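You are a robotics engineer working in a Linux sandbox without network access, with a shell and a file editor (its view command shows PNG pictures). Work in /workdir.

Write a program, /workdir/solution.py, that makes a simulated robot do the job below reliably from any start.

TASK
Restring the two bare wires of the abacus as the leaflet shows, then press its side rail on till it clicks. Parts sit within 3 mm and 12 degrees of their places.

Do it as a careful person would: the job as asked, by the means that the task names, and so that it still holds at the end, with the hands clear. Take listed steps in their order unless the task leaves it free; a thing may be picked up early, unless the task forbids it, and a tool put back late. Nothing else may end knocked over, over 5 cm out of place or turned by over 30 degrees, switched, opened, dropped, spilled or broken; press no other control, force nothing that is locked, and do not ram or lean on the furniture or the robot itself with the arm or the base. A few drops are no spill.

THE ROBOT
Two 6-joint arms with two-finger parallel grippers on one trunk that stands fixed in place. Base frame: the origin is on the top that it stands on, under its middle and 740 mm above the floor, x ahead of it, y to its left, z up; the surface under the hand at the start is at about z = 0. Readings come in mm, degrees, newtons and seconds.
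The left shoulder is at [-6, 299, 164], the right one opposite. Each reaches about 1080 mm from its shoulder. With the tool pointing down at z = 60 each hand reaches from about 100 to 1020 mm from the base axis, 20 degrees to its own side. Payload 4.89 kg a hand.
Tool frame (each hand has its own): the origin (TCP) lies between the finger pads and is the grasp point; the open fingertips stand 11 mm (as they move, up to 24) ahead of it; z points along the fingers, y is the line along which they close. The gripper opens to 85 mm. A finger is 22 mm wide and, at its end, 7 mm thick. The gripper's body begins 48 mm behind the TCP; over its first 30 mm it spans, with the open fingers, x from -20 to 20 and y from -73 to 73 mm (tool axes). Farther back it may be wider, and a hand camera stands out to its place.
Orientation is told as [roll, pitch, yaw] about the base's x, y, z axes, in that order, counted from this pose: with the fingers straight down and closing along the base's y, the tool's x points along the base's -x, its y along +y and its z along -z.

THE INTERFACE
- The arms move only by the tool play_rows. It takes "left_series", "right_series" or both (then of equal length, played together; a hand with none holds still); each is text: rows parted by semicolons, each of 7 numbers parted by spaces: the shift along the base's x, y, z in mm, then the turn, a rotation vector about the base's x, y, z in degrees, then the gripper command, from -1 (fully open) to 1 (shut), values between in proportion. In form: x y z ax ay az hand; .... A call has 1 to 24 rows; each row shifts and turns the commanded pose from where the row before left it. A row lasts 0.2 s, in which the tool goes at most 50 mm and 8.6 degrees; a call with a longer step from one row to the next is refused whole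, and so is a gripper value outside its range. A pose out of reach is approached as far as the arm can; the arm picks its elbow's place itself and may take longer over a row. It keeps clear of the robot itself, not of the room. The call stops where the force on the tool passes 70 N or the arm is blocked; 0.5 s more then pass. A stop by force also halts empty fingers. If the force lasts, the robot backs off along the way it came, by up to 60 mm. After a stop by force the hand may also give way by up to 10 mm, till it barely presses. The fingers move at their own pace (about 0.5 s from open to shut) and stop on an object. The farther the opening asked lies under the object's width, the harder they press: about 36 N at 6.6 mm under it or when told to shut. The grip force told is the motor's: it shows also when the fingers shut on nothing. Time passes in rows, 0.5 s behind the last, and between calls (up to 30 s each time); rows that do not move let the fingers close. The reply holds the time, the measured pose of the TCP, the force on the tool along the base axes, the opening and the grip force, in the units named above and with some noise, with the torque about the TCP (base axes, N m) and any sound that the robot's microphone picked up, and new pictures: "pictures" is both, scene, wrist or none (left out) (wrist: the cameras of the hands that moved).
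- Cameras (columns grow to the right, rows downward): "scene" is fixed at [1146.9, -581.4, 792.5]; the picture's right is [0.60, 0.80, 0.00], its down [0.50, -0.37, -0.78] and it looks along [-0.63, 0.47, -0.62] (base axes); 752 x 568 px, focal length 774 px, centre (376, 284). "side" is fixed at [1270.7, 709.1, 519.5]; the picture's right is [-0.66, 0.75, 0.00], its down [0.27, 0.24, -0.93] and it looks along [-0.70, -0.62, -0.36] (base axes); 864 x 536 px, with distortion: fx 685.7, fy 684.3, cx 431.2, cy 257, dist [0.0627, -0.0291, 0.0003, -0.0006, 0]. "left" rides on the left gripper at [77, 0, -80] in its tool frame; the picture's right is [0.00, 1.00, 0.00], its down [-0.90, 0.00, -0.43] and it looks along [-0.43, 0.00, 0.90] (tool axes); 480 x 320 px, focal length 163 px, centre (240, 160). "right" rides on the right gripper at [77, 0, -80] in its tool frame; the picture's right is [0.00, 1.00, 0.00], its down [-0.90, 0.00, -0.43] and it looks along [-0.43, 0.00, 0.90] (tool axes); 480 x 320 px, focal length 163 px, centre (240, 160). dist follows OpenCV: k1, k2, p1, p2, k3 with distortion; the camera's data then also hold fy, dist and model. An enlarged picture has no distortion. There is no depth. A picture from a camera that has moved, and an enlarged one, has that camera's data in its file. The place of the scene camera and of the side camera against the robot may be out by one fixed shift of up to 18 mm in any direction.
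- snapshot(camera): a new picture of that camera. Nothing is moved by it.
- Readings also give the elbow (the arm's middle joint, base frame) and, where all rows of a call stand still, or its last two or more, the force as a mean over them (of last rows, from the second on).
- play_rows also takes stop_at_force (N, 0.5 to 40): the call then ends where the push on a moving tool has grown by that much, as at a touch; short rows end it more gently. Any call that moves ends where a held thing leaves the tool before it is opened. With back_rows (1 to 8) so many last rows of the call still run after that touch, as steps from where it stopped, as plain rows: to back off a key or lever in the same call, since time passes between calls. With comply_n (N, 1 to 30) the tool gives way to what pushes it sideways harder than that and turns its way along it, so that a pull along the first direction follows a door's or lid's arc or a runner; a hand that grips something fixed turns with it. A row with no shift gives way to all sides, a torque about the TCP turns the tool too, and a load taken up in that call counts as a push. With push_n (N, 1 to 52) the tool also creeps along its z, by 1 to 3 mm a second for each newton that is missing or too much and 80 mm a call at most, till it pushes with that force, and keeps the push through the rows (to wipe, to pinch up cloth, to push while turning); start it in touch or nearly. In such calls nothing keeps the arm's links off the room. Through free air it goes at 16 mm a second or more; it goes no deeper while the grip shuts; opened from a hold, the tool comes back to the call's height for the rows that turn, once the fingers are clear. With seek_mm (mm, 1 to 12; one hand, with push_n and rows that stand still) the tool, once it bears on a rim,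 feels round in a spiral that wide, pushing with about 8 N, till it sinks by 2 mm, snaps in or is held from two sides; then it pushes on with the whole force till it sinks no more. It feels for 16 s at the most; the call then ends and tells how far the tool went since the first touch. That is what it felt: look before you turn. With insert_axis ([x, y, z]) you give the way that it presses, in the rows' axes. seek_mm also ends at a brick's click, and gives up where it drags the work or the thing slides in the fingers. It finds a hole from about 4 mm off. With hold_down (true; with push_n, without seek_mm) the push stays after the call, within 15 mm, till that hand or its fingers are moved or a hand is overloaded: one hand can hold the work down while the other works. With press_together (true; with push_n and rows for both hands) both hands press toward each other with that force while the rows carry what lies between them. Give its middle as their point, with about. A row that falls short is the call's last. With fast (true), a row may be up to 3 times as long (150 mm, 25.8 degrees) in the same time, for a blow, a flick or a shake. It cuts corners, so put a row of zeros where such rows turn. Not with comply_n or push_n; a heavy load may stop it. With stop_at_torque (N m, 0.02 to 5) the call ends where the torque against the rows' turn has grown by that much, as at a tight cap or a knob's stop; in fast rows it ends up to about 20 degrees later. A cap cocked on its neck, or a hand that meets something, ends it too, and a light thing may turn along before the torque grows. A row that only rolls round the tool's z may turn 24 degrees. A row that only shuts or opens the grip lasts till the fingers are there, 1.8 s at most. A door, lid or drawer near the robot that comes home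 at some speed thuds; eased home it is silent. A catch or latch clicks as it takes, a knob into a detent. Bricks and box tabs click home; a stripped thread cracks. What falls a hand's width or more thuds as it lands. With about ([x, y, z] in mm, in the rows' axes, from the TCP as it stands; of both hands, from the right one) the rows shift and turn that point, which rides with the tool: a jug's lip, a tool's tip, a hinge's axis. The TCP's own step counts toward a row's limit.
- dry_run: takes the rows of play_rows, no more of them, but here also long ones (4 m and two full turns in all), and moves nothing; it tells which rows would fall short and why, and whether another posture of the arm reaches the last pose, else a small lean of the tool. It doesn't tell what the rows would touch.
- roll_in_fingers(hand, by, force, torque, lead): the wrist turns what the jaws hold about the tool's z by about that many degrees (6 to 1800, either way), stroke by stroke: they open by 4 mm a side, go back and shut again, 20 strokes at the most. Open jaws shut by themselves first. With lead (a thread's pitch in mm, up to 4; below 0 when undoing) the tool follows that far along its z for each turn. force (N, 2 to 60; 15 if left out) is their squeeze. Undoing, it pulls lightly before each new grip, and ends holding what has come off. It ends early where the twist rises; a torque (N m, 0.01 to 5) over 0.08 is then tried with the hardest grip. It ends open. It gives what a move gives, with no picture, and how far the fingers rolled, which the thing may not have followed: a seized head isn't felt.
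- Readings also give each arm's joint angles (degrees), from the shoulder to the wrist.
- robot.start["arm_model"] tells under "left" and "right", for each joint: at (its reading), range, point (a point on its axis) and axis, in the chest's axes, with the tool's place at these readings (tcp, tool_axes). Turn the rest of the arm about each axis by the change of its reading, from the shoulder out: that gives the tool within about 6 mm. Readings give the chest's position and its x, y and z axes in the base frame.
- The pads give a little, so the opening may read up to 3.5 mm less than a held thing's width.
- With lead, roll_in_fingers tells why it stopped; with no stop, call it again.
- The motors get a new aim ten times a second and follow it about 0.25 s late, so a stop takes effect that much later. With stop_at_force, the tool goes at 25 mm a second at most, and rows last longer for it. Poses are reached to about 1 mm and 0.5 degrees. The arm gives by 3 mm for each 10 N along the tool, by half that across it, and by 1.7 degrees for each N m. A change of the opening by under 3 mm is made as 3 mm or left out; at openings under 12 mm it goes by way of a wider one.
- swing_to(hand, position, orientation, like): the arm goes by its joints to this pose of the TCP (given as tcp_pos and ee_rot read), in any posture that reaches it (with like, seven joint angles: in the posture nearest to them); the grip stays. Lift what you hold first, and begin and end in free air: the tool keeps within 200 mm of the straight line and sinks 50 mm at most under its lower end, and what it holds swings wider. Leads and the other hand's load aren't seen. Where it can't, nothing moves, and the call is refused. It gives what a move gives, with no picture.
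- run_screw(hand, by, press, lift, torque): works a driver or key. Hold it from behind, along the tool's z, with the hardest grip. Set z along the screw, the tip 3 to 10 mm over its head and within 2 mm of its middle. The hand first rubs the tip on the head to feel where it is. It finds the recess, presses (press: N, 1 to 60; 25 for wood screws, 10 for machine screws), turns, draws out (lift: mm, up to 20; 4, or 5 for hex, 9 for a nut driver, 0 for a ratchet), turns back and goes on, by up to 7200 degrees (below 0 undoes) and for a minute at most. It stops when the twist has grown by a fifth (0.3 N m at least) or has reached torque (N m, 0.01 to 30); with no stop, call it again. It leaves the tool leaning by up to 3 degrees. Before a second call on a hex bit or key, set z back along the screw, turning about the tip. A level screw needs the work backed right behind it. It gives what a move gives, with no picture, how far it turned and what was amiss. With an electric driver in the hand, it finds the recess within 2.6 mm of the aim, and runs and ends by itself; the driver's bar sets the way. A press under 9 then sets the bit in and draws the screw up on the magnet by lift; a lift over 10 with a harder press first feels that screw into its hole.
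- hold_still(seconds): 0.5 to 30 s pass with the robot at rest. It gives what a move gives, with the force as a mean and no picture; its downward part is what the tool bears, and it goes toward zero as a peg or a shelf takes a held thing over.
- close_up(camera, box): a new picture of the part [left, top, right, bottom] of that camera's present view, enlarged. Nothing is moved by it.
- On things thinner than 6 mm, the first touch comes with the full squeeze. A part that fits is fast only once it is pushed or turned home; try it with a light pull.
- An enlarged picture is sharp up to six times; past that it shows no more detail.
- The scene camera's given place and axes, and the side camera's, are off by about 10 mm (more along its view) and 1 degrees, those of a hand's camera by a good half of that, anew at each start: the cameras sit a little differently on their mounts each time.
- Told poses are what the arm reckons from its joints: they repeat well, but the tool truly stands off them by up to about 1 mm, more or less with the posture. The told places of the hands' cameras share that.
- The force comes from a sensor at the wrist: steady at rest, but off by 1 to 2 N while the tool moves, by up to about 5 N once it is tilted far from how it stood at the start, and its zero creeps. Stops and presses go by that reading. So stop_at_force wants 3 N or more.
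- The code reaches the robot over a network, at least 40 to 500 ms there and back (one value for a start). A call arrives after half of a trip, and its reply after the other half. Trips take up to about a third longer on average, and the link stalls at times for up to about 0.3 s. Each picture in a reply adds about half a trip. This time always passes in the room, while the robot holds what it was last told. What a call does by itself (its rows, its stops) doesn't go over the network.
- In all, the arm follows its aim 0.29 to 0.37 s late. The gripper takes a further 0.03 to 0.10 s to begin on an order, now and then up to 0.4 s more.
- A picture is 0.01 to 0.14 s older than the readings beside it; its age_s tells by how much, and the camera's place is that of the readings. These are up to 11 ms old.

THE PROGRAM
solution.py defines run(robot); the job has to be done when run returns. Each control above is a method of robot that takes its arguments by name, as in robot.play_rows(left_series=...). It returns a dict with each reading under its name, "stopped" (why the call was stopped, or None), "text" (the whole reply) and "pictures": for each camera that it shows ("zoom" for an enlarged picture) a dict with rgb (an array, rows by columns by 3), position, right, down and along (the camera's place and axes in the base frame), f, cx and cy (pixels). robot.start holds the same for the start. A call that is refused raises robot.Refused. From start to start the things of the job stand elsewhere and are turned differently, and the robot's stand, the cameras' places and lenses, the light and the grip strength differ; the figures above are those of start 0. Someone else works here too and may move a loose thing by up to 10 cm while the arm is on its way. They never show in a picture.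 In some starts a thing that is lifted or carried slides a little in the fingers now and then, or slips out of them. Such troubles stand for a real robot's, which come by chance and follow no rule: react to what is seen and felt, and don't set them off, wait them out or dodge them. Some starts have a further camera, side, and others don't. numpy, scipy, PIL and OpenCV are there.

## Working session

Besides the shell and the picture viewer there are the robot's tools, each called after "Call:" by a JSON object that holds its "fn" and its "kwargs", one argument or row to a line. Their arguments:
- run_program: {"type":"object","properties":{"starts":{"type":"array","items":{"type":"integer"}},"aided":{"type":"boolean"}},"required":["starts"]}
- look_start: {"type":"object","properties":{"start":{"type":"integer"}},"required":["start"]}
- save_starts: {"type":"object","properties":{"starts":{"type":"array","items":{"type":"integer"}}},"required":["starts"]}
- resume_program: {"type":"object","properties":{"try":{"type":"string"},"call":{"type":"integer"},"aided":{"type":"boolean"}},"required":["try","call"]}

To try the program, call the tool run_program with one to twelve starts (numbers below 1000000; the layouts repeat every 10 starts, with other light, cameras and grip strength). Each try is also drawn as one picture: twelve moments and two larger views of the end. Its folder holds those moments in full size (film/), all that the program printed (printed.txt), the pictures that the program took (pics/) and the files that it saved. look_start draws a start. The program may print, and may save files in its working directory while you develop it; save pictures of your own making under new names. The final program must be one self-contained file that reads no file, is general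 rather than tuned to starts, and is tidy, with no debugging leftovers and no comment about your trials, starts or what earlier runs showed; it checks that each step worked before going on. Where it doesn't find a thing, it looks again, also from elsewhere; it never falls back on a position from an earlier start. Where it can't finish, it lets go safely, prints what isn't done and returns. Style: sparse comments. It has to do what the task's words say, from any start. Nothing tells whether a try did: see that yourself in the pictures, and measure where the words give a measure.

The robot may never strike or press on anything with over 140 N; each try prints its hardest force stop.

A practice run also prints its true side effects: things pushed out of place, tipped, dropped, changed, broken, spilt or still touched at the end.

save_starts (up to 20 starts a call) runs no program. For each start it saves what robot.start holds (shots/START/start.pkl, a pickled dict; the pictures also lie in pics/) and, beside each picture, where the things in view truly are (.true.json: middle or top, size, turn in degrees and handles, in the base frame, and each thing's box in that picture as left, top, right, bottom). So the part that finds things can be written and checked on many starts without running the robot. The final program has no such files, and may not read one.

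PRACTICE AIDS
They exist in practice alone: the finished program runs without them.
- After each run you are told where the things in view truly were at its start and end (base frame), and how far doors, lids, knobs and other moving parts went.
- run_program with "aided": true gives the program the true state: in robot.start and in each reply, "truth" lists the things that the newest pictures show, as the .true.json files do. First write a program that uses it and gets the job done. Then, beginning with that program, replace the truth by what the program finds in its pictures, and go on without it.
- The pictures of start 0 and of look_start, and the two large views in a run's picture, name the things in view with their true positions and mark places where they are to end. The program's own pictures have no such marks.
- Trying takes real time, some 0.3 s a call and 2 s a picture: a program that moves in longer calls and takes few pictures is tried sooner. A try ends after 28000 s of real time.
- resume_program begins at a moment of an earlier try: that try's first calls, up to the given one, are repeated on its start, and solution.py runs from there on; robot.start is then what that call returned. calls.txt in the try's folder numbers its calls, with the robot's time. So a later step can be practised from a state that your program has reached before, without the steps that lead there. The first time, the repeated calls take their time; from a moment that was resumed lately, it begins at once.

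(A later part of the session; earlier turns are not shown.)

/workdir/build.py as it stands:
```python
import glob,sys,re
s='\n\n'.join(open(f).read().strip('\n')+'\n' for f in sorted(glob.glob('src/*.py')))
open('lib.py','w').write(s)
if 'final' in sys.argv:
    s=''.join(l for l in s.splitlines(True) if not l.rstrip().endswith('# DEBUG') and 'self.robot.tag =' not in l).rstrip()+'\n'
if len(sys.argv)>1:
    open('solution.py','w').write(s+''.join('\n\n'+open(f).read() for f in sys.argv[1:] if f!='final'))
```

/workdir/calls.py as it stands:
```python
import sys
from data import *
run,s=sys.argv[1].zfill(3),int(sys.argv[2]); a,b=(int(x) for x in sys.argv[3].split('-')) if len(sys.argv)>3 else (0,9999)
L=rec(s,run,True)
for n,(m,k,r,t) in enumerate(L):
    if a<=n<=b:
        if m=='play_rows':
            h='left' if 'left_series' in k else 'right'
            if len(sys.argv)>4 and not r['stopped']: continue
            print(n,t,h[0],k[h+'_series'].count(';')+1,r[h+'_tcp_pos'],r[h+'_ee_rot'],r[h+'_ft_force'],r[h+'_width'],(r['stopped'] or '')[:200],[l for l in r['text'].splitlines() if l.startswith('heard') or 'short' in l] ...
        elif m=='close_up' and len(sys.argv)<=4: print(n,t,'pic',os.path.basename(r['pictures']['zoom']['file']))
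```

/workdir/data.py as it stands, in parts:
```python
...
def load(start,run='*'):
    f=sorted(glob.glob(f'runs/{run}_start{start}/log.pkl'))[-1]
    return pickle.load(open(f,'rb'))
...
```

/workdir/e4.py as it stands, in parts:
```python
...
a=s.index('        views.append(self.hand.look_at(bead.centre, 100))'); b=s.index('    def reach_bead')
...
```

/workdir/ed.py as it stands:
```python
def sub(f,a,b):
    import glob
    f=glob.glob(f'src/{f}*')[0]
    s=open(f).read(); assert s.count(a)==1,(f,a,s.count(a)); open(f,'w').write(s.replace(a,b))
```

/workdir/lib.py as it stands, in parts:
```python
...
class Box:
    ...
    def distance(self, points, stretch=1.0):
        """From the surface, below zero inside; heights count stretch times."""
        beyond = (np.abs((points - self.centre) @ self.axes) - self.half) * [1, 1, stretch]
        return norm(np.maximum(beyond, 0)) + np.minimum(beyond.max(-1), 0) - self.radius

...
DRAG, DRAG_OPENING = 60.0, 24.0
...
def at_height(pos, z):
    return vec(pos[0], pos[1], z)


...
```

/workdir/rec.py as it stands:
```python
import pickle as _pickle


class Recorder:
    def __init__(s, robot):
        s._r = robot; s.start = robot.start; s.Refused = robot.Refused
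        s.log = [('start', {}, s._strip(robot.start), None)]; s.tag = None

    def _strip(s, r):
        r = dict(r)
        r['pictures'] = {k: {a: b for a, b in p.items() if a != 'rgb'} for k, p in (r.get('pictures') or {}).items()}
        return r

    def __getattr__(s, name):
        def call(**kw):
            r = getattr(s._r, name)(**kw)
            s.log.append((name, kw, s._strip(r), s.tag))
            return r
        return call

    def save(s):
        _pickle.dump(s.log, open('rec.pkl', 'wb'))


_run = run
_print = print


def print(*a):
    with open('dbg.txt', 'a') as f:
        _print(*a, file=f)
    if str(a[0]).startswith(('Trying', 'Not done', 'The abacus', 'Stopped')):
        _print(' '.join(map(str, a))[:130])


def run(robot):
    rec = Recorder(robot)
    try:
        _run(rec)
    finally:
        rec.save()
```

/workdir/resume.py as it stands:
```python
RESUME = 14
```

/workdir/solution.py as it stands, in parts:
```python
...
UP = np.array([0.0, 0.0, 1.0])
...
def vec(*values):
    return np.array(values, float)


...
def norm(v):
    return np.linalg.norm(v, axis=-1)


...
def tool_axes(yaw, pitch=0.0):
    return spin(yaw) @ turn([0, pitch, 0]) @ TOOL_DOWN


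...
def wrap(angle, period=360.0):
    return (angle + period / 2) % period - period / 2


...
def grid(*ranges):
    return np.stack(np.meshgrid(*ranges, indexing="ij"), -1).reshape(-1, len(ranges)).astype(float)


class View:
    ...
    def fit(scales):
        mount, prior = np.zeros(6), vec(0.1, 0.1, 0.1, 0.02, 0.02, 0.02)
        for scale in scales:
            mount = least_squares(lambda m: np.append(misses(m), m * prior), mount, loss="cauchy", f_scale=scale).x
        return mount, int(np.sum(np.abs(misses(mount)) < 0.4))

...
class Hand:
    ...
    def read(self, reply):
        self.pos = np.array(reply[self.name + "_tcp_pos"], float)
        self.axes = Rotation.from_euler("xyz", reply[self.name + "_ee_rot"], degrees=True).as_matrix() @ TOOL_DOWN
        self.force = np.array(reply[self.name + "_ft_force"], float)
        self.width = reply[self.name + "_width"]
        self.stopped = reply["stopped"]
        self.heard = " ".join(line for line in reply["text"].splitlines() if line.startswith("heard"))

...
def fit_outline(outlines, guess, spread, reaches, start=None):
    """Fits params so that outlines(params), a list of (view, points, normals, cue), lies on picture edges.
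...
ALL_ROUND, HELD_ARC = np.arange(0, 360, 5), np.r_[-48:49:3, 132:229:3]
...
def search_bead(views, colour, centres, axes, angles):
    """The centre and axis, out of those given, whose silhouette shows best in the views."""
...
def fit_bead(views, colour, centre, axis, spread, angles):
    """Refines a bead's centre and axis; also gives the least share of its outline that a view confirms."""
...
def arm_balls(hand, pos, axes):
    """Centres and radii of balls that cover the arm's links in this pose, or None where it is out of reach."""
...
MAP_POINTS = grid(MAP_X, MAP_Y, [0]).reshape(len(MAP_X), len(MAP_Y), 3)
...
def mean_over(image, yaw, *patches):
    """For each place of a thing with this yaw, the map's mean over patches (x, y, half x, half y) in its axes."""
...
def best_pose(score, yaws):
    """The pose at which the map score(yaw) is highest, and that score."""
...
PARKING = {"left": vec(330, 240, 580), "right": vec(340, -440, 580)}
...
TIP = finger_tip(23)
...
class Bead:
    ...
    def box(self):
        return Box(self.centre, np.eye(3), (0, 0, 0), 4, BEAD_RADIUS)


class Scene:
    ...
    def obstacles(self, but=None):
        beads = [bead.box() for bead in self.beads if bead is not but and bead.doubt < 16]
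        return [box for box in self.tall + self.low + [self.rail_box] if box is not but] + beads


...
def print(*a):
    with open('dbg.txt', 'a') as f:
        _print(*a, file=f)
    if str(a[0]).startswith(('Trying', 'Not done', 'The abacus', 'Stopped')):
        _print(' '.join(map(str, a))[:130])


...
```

Call:
{"fn": "resume_program", "kwargs": {
  "try": "024_start110",
  "call": 58
}}

```text
start 110: the program ran to its end; ended at 337 s after 138 calls; force stops 0; side effects: none; picture: runs/031_start110/film.png
truly, at the start (base frame, mm): light abacus bead middle [493.0, -136.0, 16.0], turned 90.0 degrees; light abacus bead middle [559.0, -138.0, 16.0], turned 90.0 degrees; light abacus bead middle [466.0, 360.0, 16.0], turned 53.0 degrees; light abacus bead middle [657.0, -265.0, 16.0], turned 150.0 degrees; dark abacus bead middle [494.0, -252.0, 16.0], turned 90.0 degrees; dark abacus bead middle [553.0, 284.0, 16.0], turned 90.0 degrees; light abacus bead middle [557.0, -194.0, 16.0], turned 90.0 degrees; light abacus bead middle [599.0, 10.0, 6.0], turned -5.0 degrees; light abacus bead middle [532.0, 240.0, 6.0], turned 113.0 degrees; light abacus bead middle [494.0, -194.0, 16.0], turned 90.0 degrees; light abacus bead middle [601.0, -228.0, 16.0], turned -33.0 degrees; dark abacus bead middle [590.0, 343.0, 16.0], turned 90.0 degrees; dark abacus bead middle [556.0, -253.0, 16.0], turned 90.0 degrees; light abacus bead middle [442.0, 312.0, 16.0], turned -67.0 degrees; abacus side rail middle [525.0, 419.0, 26.0], turned 180.0 degrees; open abacus frame middle [505.0, 80.0, 100.0], turned 90.0 degrees
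truly, at the end (base frame, mm): light abacus bead middle [493.0, -136.0, 16.0], turned 90.0 degrees; light abacus bead middle [559.0, -138.0, 16.0], turned 90.0 degrees; light abacus bead middle [510.0, 356.0, 16.0], turned 51.0 degrees; light abacus bead middle [657.0, -265.0, 16.0], turned 150.0 degrees; dark abacus bead middle [494.0, -252.0, 16.0], turned 90.0 degrees; dark abacus bead middle [594.0, 277.0, 16.0], turned 88.0 degrees; light abacus bead middle [557.0, -194.0, 16.0], turned 90.0 degrees; light abacus bead middle [599.0, 10.0, 6.0], turned -5.0 degrees; light abacus bead middle [532.0, 239.0, 6.0], turned 111.0 degrees; light abacus bead middle [494.0, -194.0, 16.0], turned 90.0 degrees; light abacus bead middle [601.0, -228.0, 16.0], turned -33.0 degrees; dark abacus bead middle [632.0, 335.0, 16.0], turned 88.0 degrees; dark abacus bead middle [556.0, -253.0, 16.0], turned 90.0 degrees; light abacus bead middle [484.0, 309.0, 16.0], turned -69.0 degrees; abacus side rail middle [505.0, 80.0, 182.0], turned 90.0 degrees; noodle machine crank middle [276.0, -644.0, 187.0], turned to 0.0 degrees (shut 0.0, open 360.0)
truly, parts that move: noodle machine crank turns from 0 (shut) to 360 (open) degrees: 0 at the start, 0 to 0 on the way, 0 at the end
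Trying again: the fingers had no room round the rail
The abacus is strung and its rail is on.
```

```bash
cd /workdir && cat runs/031_start110/dbg.txt | cut -c1-170 | sed "s/\[('.*//" | head -12; python3 calls.py 031 110 30-40; ls runs/031_start110/film
```

```text
STEP lay
survey [506.  80.   0.  90.] 0.82 [336.  276.    0.   85.2] 0.58 
  drag left -95 [ 1. 10. -0.] [60. -5. -0.] [  0.8   0.1 -23.9] [0.9 0.1 0.1]
  preload [  1.    0.1 -24.4] [1.1 0.2 1.6]
  dragged [ 60.8  -4.2 -25.9] [-3.4  0.9  0.4] None
Trying again: the fingers had no room round the rail
survey [504.  80.   0.  90.] 0.85 [390.  272.    0.   78.6] 0.76 
  rail [506.3  78.9 164.7] [-86.6  -1.8  90.6] 0.34
  rail on [21.2 13.8]
gauge left [ 0.11  0.01 -0.03  0.25  0.61 -0.23] [ 5.0392e+02  7.9990e+01 -3.0000e-02  8.9990e+01] [1.   0.76 0.94 1.   0.96]
  rail [391.9 271.9  14.4] [-91.3   1.4  79. ] 0.8
  plan left 79 [-2. -1.  0.] [-25.   0.  23.]
30 survey pic 106_zoom.png
31 survey pic 107_zoom.png
32 survey r 9 [339.0, -438.7, 580.2] [0.3, -0.4, 0.2] [-0.1, -0.1, 0.2] 85.1  []
33 drag l 14 [356.8, 374.6, 229.2] [-10.3, 0.2, -94.6] [0.4, 0.1, 0.2] 24.4  []
34 drag l 4 [357.1, 374.3, 75.5] [-9.8, 0.2, -95.0] [0.0, 0.4, 0.1] 24.4  []
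35 drag l 24 [357.8, 374.7, 39.3] [-9.7, 0.3, -95.0] [0.2, 0.5, 0.0] 24.4  []
36 drag l 5 [358.1, 374.7, 32.6] [-9.7, 0.3, -95.0] [0.9, 0.1, 0.1] 24.4 stopped in row 5 (left hand): the force on the tool changed by as much as was asked; the commanded pose now lies on the row's line, as far along as the tool got []
37 drag l 1 [358.3, 374.7, 32.1] [-9.7, 0.3, -95.0] [1.1, 0.2, 1.6] 24.4  []
38 drag l 24 [392.9, 372.6, 31.0] [-9.8, 0.3, -95.0] [-4.2, 0.9, 0.6] 24.8  []
39 drag l 17 [418.1, 370.4, 30.6] [-9.8, 0.3, -95.0] [-3.4, 0.9, 0.4] 24.8  []
40 drag l 5 [418.6, 370.5, 230.8] [-9.4, 0.3, -95.0] [0.8, 0.1, -0.4] 24.4  []
00_94s.png
01_104s.png
02_111s.png
03_124s.png
04_161s.png
05_174s.png
06_195s.png
07_229s.png
08_258s.png
09_296s.png
10_314s.png
11_337s.png
```

View /workdir/runs/031_start110/film.png

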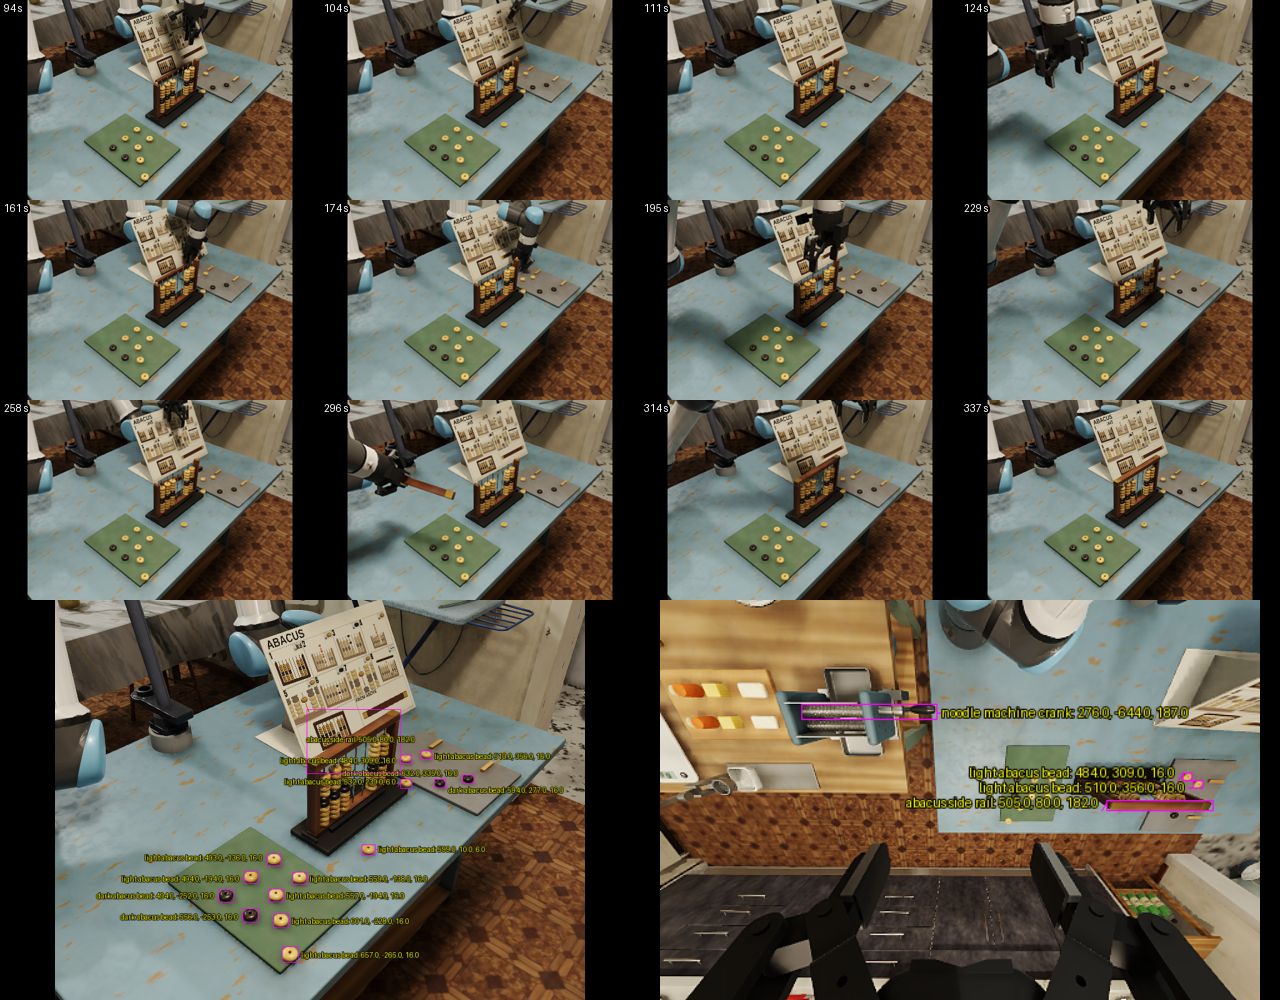

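```bash
cd /workdir && python3 - <<'E'
from ed import sub
sub('50','DRAG, DRAG_OPENING = 60.0, 24.0','DRAG, DRAG_OPENING = 30.0, 24.0')
sub('50','box.distance(at_height(spot + DRAG * way, 0)) < 10 for box in scene.low)','box.distance(at_height(spot + (DRAG + DRAG_OPENING) * way, 0)) < 15 for box in scene.low)')
sub('50','''"""The shift that draws an end of a hemmed-in rail into the open, and the best way to set the shut fingers on it."""''','''"""The shift that draws a hemmed-in rail into the open, and the best way to set the edge of one pad on it."""''')
E
python3 build.py rec.py resume.py
```

```text
(no output)
```

Call:
{"fn": "resume_program", "kwargs": {
  "try": "024_start110",
  "call": 58
}}

```text
start 110: the program ran to its end; ended at 334 s after 135 calls; force stops 0; side effects: none; picture: runs/032_start110/film.png
truly, at the start (base frame, mm): light abacus bead middle [493.0, -136.0, 16.0], turned 90.0 degrees; light abacus bead middle [559.0, -138.0, 16.0], turned 90.0 degrees; light abacus bead middle [466.0, 360.0, 16.0], turned 53.0 degrees; light abacus bead middle [657.0, -265.0, 16.0], turned 150.0 degrees; dark abacus bead middle [494.0, -252.0, 16.0], turned 90.0 degrees; dark abacus bead middle [553.0, 284.0, 16.0], turned 90.0 degrees; light abacus bead middle [557.0, -194.0, 16.0], turned 90.0 degrees; light abacus bead middle [599.0, 10.0, 6.0], turned -5.0 degrees; light abacus bead middle [532.0, 240.0, 6.0], turned 113.0 degrees; light abacus bead middle [494.0, -194.0, 16.0], turned 90.0 degrees; light abacus bead middle [601.0, -228.0, 16.0], turned -33.0 degrees; dark abacus bead middle [590.0, 343.0, 16.0], turned 90.0 degrees; dark abacus bead middle [556.0, -253.0, 16.0], turned 90.0 degrees; light abacus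 bead middle [442.0, 312.0, 16.0], turned -67.0 degrees; abacus side rail middle [525.0, 419.0, 26.0], turned 180.0 degrees; open abacus frame middle [505.0, 80.0, 100.0], turned 90.0 degrees
truly, at the end (base frame, mm): light abacus bead middle [493.0, -136.0, 16.0], turned 90.0 degrees; light abacus bead middle [559.0, -138.0, 16.0], turned 90.0 degrees; light abacus bead middle [466.0, 360.0, 16.0], turned 53.0 degrees; light abacus bead middle [657.0, -265.0, 16.0], turned 150.0 degrees; dark abacus bead middle [494.0, -252.0, 16.0], turned 90.0 degrees; dark abacus bead middle [553.0, 284.0, 16.0], turned 90.0 degrees; light abacus bead middle [557.0, -194.0, 16.0], turned 90.0 degrees; light abacus bead middle [599.0, 10.0, 6.0], turned -5.0 degrees; light abacus bead middle [532.0, 240.0, 6.0], turned 113.0 degrees; light abacus bead middle [494.0, -194.0, 16.0], turned 90.0 degrees; light abacus bead middle [601.0, -228.0, 16.0], turned -33.0 degrees; dark abacus bead middle [590.0, 343.0, 16.0], turned 90.0 degrees; dark abacus bead middle [556.0, -253.0, 16.0], turned 90.0 degrees; light abacus bead middle [442.0, 312.0, 16.0], turned -67.0 degrees; abacus side rail middle [505.0, 80.0, 182.0], turned 90.0 degrees; noodle machine crank middle [276.0, -644.0, 187.0], turned to 0.0 degrees (shut 0.0, open 360.0)
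truly, parts that move: noodle machine crank turns from 0 (shut) to 360 (open) degrees: 0 at the start, 0 to 0 on the way, 0 at the end
Trying again: the fingers had no room round the rail
The abacus is strung and its rail is on.
```

```bash
cd /workdir && python3 build.py final && wc solution.py && python3 -m pyflakes solution.py 2>&1 | head; awk '{ if (length($0)>125) print NR": "length($0) }' solution.py; grep -n "#" solution.py; python3 - <<'E'
import ast,re
s=open('solution.py').read()
t=ast.parse(s)
names=set()
for n in ast.walk(t):
    if isinstance(n,(ast.FunctionDef,ast.ClassDef)): names.add(n.name)
    if isinstance(n,ast.Name) and isinstance(n.ctx,ast.Store): names.add(n.id)
    if isinstance(n,ast.Attribute) and isinstance(n.ctx,ast.Store): names.add(n.attr)
print([n for n in names if len(re.findall(r'\b'+n+r'\b',s))<2])
# locals assigned but never read
for f in ast.walk(t):
    if isinstance(f,ast.FunctionDef):
        st={n.id for n in ast.walk(f) if isinstance(n,ast.Name) and isinstance(n.ctx,ast.Store)}|{a.arg for a in f.args.args}
        ld={n.id for n in ast.walk(f) if isinstance(n,ast.Name) and isinstance(n.ctx,ast.Load)}
        if st-ld-{'_','self'}: print(f.name,st-ld-{'_','self'})
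at={n.attr for n in ast.walk(t) if isinstance(n,ast.Attribute) and isinstance(n.ctx,ast.Store)}-{n.attr for n in ast.walk(t) if isinstance(n,ast.Attribute) and isinstance(n.ctx,ast.Load)}
print(at)
E
```

```text
 1496  8930 71139 solution.py
python3.13: No module named pyflakes
508: 126
582: 137
884: 131
995: 128
1001: 131
120:        # OpenCV's SIFT reports its keypoints a quarter pixel too far right and down.
459:        # Heights are known better than places, so they need only a third of the margin.
1035:    # Moving
1128:    # Looking
1189:    # Beads
1291:    # Rail
1449:    # The whole job
['run', 'tilted']
sight_held_bead {'tilted'}
{'force'}
```

```bash
cd /workdir && python3 - <<'E'
from ed import sub
sub('15','''        self.force = np.array(reply[self.name + "_ft_force"], float)
''','''        self.force = np.array(reply[self.name + "_ft_force"], float)  # DEBUG
''')
sub('60','''        found, tilted, share = fit_bead([view], colour, *found, (2, 2, 0.3, 2, 2), HELD_ARC)
        print("  held", ((found - guess) @ hand.axes).round(2), (tilted @ hand.axes - load.axes[:, 2]).round(2), round(share, 2), hand.width)  # DEBUG
''','''        found, _, share = fit_bead([view], colour, *found, (2, 2, 0.3, 2, 2), HELD_ARC)
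        print("  held", ((found - guess) @ hand.axes).round(2), round(share, 2), hand.width)  # DEBUG
''')
sub('60','''PATTERN = {0:''','''# The leaflet's beads from the bottom up, by wire; wires are counted from the middle one.
PATTERN = {0:''')
sub('60','''SURVEY = ((660''','''# Viewpoints: over the table as (x, y, yaw, pitch), over the bare wires as (x, y, z, yaw, pitch).
SURVEY = ((660''')
E
python3 build.py final; awk '{ if (length($0)>122) print NR": "$0 }' solution.py
```

```text
394:         centres = grid([-1, 0, 1], [-1, 0, 1], np.arange(4, 40, 1.5) - centre[2]) @ np.array([(1, 0, 0), (0, 1, 0), sight])
507:     links = [(base, shoulder + 0.15 * aside, 64), (shoulder, neck, 45), (neck, elbow + aside, 64), (elbow + aside, elbow, 62),
581:         marks += [(outline, view, end) for outline in (facing_it if 2 * abs(front) > abs(side) else [flank_outline, plate_side_outline])]
754:     inner = [(side * (long - 8), 0, 8, short) for side in (-1, 1)] + [(0, side * (short - 8), long, 8) for side in (-1, 1)]
755:     outer = [(side * (long + 8), 0, 8, short) for side in (-1, 1)] + [(0, side * (short + 8), long, 8) for side in (-1, 1)]
763:     return [best_pose(lambda yaw: felt(green, yaw), np.arange(-90, 90, 5)), best_pose(with_blocks, np.arange(-180, 180, 5))]
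883:         self.parked = {hand: np.vstack([arm_balls(other, PARKING[other.name], tool_axes(0)), (*PARKING[other.name] + 60 * UP, 90)])
932:                 cost = bead.doubt + abs(wrap(yaw)) / 100 + 0.12 * abs(pitch) + 10 * abs(axis[1]) + 0.3 * max(0, slant - 40)
968:             options.append((lean / 10 + abs(along) / 100 + 3 * steps, scene.rail_box, pos, axes, [(pos + DRAG * way, axes)]))
983:                 poses = (centre - axes @ load.centre, axes), (centre + taking @ vec(35, 0, 12 - TIP - load.half[1]), taking)
994:         room = [box.distance(MAP_POINTS) for box in self.scene.obstacles()] + [norm(MAP_POINTS - spot) - 50 for spot in shunned]
1000:                 options.append((norm(spot - hand.pos) / 100 + abs(yaw) / 100, None, spot + half[2] * UP - axes @ centre, axes, []))
1170:                 for mount, slack, reaches in ((hand.mount, 1, (14, 8, 4, 2, 2)), (np.zeros(6), 3, (30, 20, 14, 8, 4, 2, 2)))]
```

```bash
cd /workdir && python3 - <<'E'
from ed import sub
sub('30','''        centres = grid([-1, 0, 1], [-1, 0, 1], np.arange(4, 40, 1.5) - centre[2]) @ np.array([(1, 0, 0), (0, 1, 0), sight])
        centre, axis = search_bead(views, colour, centre + centres, axes, angles)
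''','''        shifts = grid([-1, 0, 1], [-1, 0, 1], np.arange(4, 40, 1.5) - centre[2]) @ np.vstack([np.eye(2, 3), sight])
        centre, axis = search_bead(views, colour, centre + shifts, axes, angles)
''')
sub('36','''    links = [(base, shoulder + 0.15 * aside, 64), (shoulder, neck, 45), (neck, elbow + aside, 64), (elbow + aside, elbow, 62),
             (elbow, wrist_a, 45), (wrist_a, wrist_b, 48), (wrist_b, wrist_c, 48), (wrist_c, pos - 130 * axes[:, 2], 44)]
''','''    links = [(base, shoulder + 0.15 * aside, 64), (shoulder, neck, 45), (neck, elbow + aside, 64),
             (elbow + aside, elbow, 62), (elbow, wrist_a, 45), (wrist_a, wrist_b, 48), (wrist_b, wrist_c, 48),
             (wrist_c, pos - 130 * axes[:, 2], 44)]
''')
sub('37','''        facing_it = [plate_outline if front > 0 else hole_outline]
        marks += [(outline, view, end) for outline in (facing_it if 2 * abs(front) > abs(side) else [flank_outline, plate_side_outline])]
''','''        if 2 * abs(front) > abs(side):
            marks.append((plate_outline if front > 0 else hole_outline, view, end))
        else:
            marks += [(flank_outline, view, end), (plate_side_outline, view, end)]
''')
sub('40','''    inner = [(side * (long - 8), 0, 8, short) for side in (-1, 1)] + [(0, side * (short - 8), long, 8) for side in (-1, 1)]
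    outer = [(side * (long + 8), 0, 8, short) for side in (-1, 1)] + [(0, side * (short + 8), long, 8) for side in (-1, 1)]

    def felt(image, yaw):
        return mean_over(image, yaw, *inner) - mean_over(image, yaw, *outer)
''','''
    def border(out):
        return ([(side * (long + out), 0, 8, short) for side in (-1, 1)]
                + [(0, side * (short + out), long, 8) for side in (-1, 1)])

    def felt(image, yaw):
        return mean_over(image, yaw, *border(-8)) - mean_over(image, yaw, *border(8))
''')
sub('40','''    return [best_pose(lambda yaw: felt(green, yaw), np.arange(-90, 90, 5)), best_pose(with_blocks, np.arange(-180, 180, 5))]''','''    return (best_pose(lambda yaw: felt(green, yaw), np.arange(-90, 90, 5)),
            best_pose(with_blocks, np.arange(-180, 180, 5)))''')
sub('50','''        self.scene = scene
        self.parked = {hand: np.vstack([arm_balls(other, PARKING[other.name], tool_axes(0)), (*PARKING[other.name] + 60 * UP, 90)])
                       for hand, other in zip(hands, hands[::-1])}
        self.known = {}
''','''        self.scene, self.parked, self.known = scene, {}, {}
        for hand, other in zip(hands, hands[::-1]):
            pos = PARKING[other.name]
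            self.parked[hand] = np.vstack([arm_balls(other, pos, tool_axes(0)), (*pos + 60 * UP, 90)])
''')
sub('50','''                cost = bead.doubt + abs(wrap(yaw)) / 100 + 0.12 * abs(pitch) + 10 * abs(axis[1]) + 0.3 * max(0, slant - 40)
''','''                cost = bead.doubt + abs(wrap(yaw)) / 100 + 0.12 * abs(pitch)
                cost += 10 * abs(axis[1]) + 0.3 * max(0, slant - 40)
''')
sub('50','''            steps = sum(box.distance(at_height(spot + (DRAG + DRAG_OPENING) * way, 0)) < 15 for box in scene.low)
            options.append((lean / 10 + abs(along) / 100 + 3 * steps, scene.rail_box, pos, axes, [(pos + DRAG * way, axes)]))
''','''            in_the_way = sum(box.distance(at_height(spot + (DRAG + DRAG_OPENING) * way, 0)) < 15 for box in scene.low)
            cost = lean / 10 + abs(along) / 100 + 3 * in_the_way
            options.append((cost, scene.rail_box, pos, axes, [(pos + DRAG * way, axes)]))
''')
sub('50','''                poses = (centre - axes @ load.centre, axes), (centre + taking @ vec(35, 0, 12 - TIP - load.half[1]), taking)
''','''                poses = ((centre - axes @ load.centre, axes),
                         (centre + taking @ vec(35, 0, 12 - TIP - load.half[1]), taking))
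''')
sub('50','''        room = [box.distance(MAP_POINTS) for box in self.scene.obstacles()] + [norm(MAP_POINTS - spot) - 50 for spot in shunned]
        room = np.min(room + [self.scene.room - 40], 0)
''','''        room = np.min([self.scene.room - 40] + [box.distance(MAP_POINTS) for box in self.scene.obstacles()]
                      + [norm(MAP_POINTS - spot) - 50 for spot in shunned], 0)
''')
sub('50','''                options.append((norm(spot - hand.pos) / 100 + abs(yaw) / 100, None, spot + half[2] * UP - axes @ centre, axes, []))
''','''                cost = (norm(spot - hand.pos) + abs(yaw)) / 100
                options.append((cost, None, spot + half[2] * UP - axes @ centre, axes, []))
''')
sub('60','''        fits = [fit_outline(outlines, [*mount, *frame], [0.3 * slack] * 3 + [2.5 * slack] * 3 + [5, 5, 0.15, 3], reaches)
                for mount, slack, reaches in ((hand.mount, 1, (14, 8, 4, 2, 2)), (np.zeros(6), 3, (30, 20, 14, 8, 4, 2, 2)))]
        p, shares = max(fits, key=lambda fit: fit[1].mean())
''','''        def fit(mount, slack, reaches):
            spread = [0.3 * slack] * 3 + [2.5 * slack] * 3 + [5, 5, 0.15, 3]
            return fit_outline(outlines, [*mount, *frame], spread, reaches)

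        p, shares = max(fit(hand.mount, 1, (14, 8, 4, 2, 2)), fit(np.zeros(6), 3, (30, 20, 14, 8, 4, 2, 2)),
                        key=lambda fitted: fitted[1].mean())
''')
E
python3 build.py final; awk '{ if (length($0)>120) print NR": "length($0) }' solution.py; python3 -c "import ast;ast.parse(open('solution.py').read())"; cp solution.py v/sol_033.py; rm -rf v/src_033; cp -r src v/src_033
```

```text
234: 121
510: 121
797: 121
802: 122
1321: 122
```

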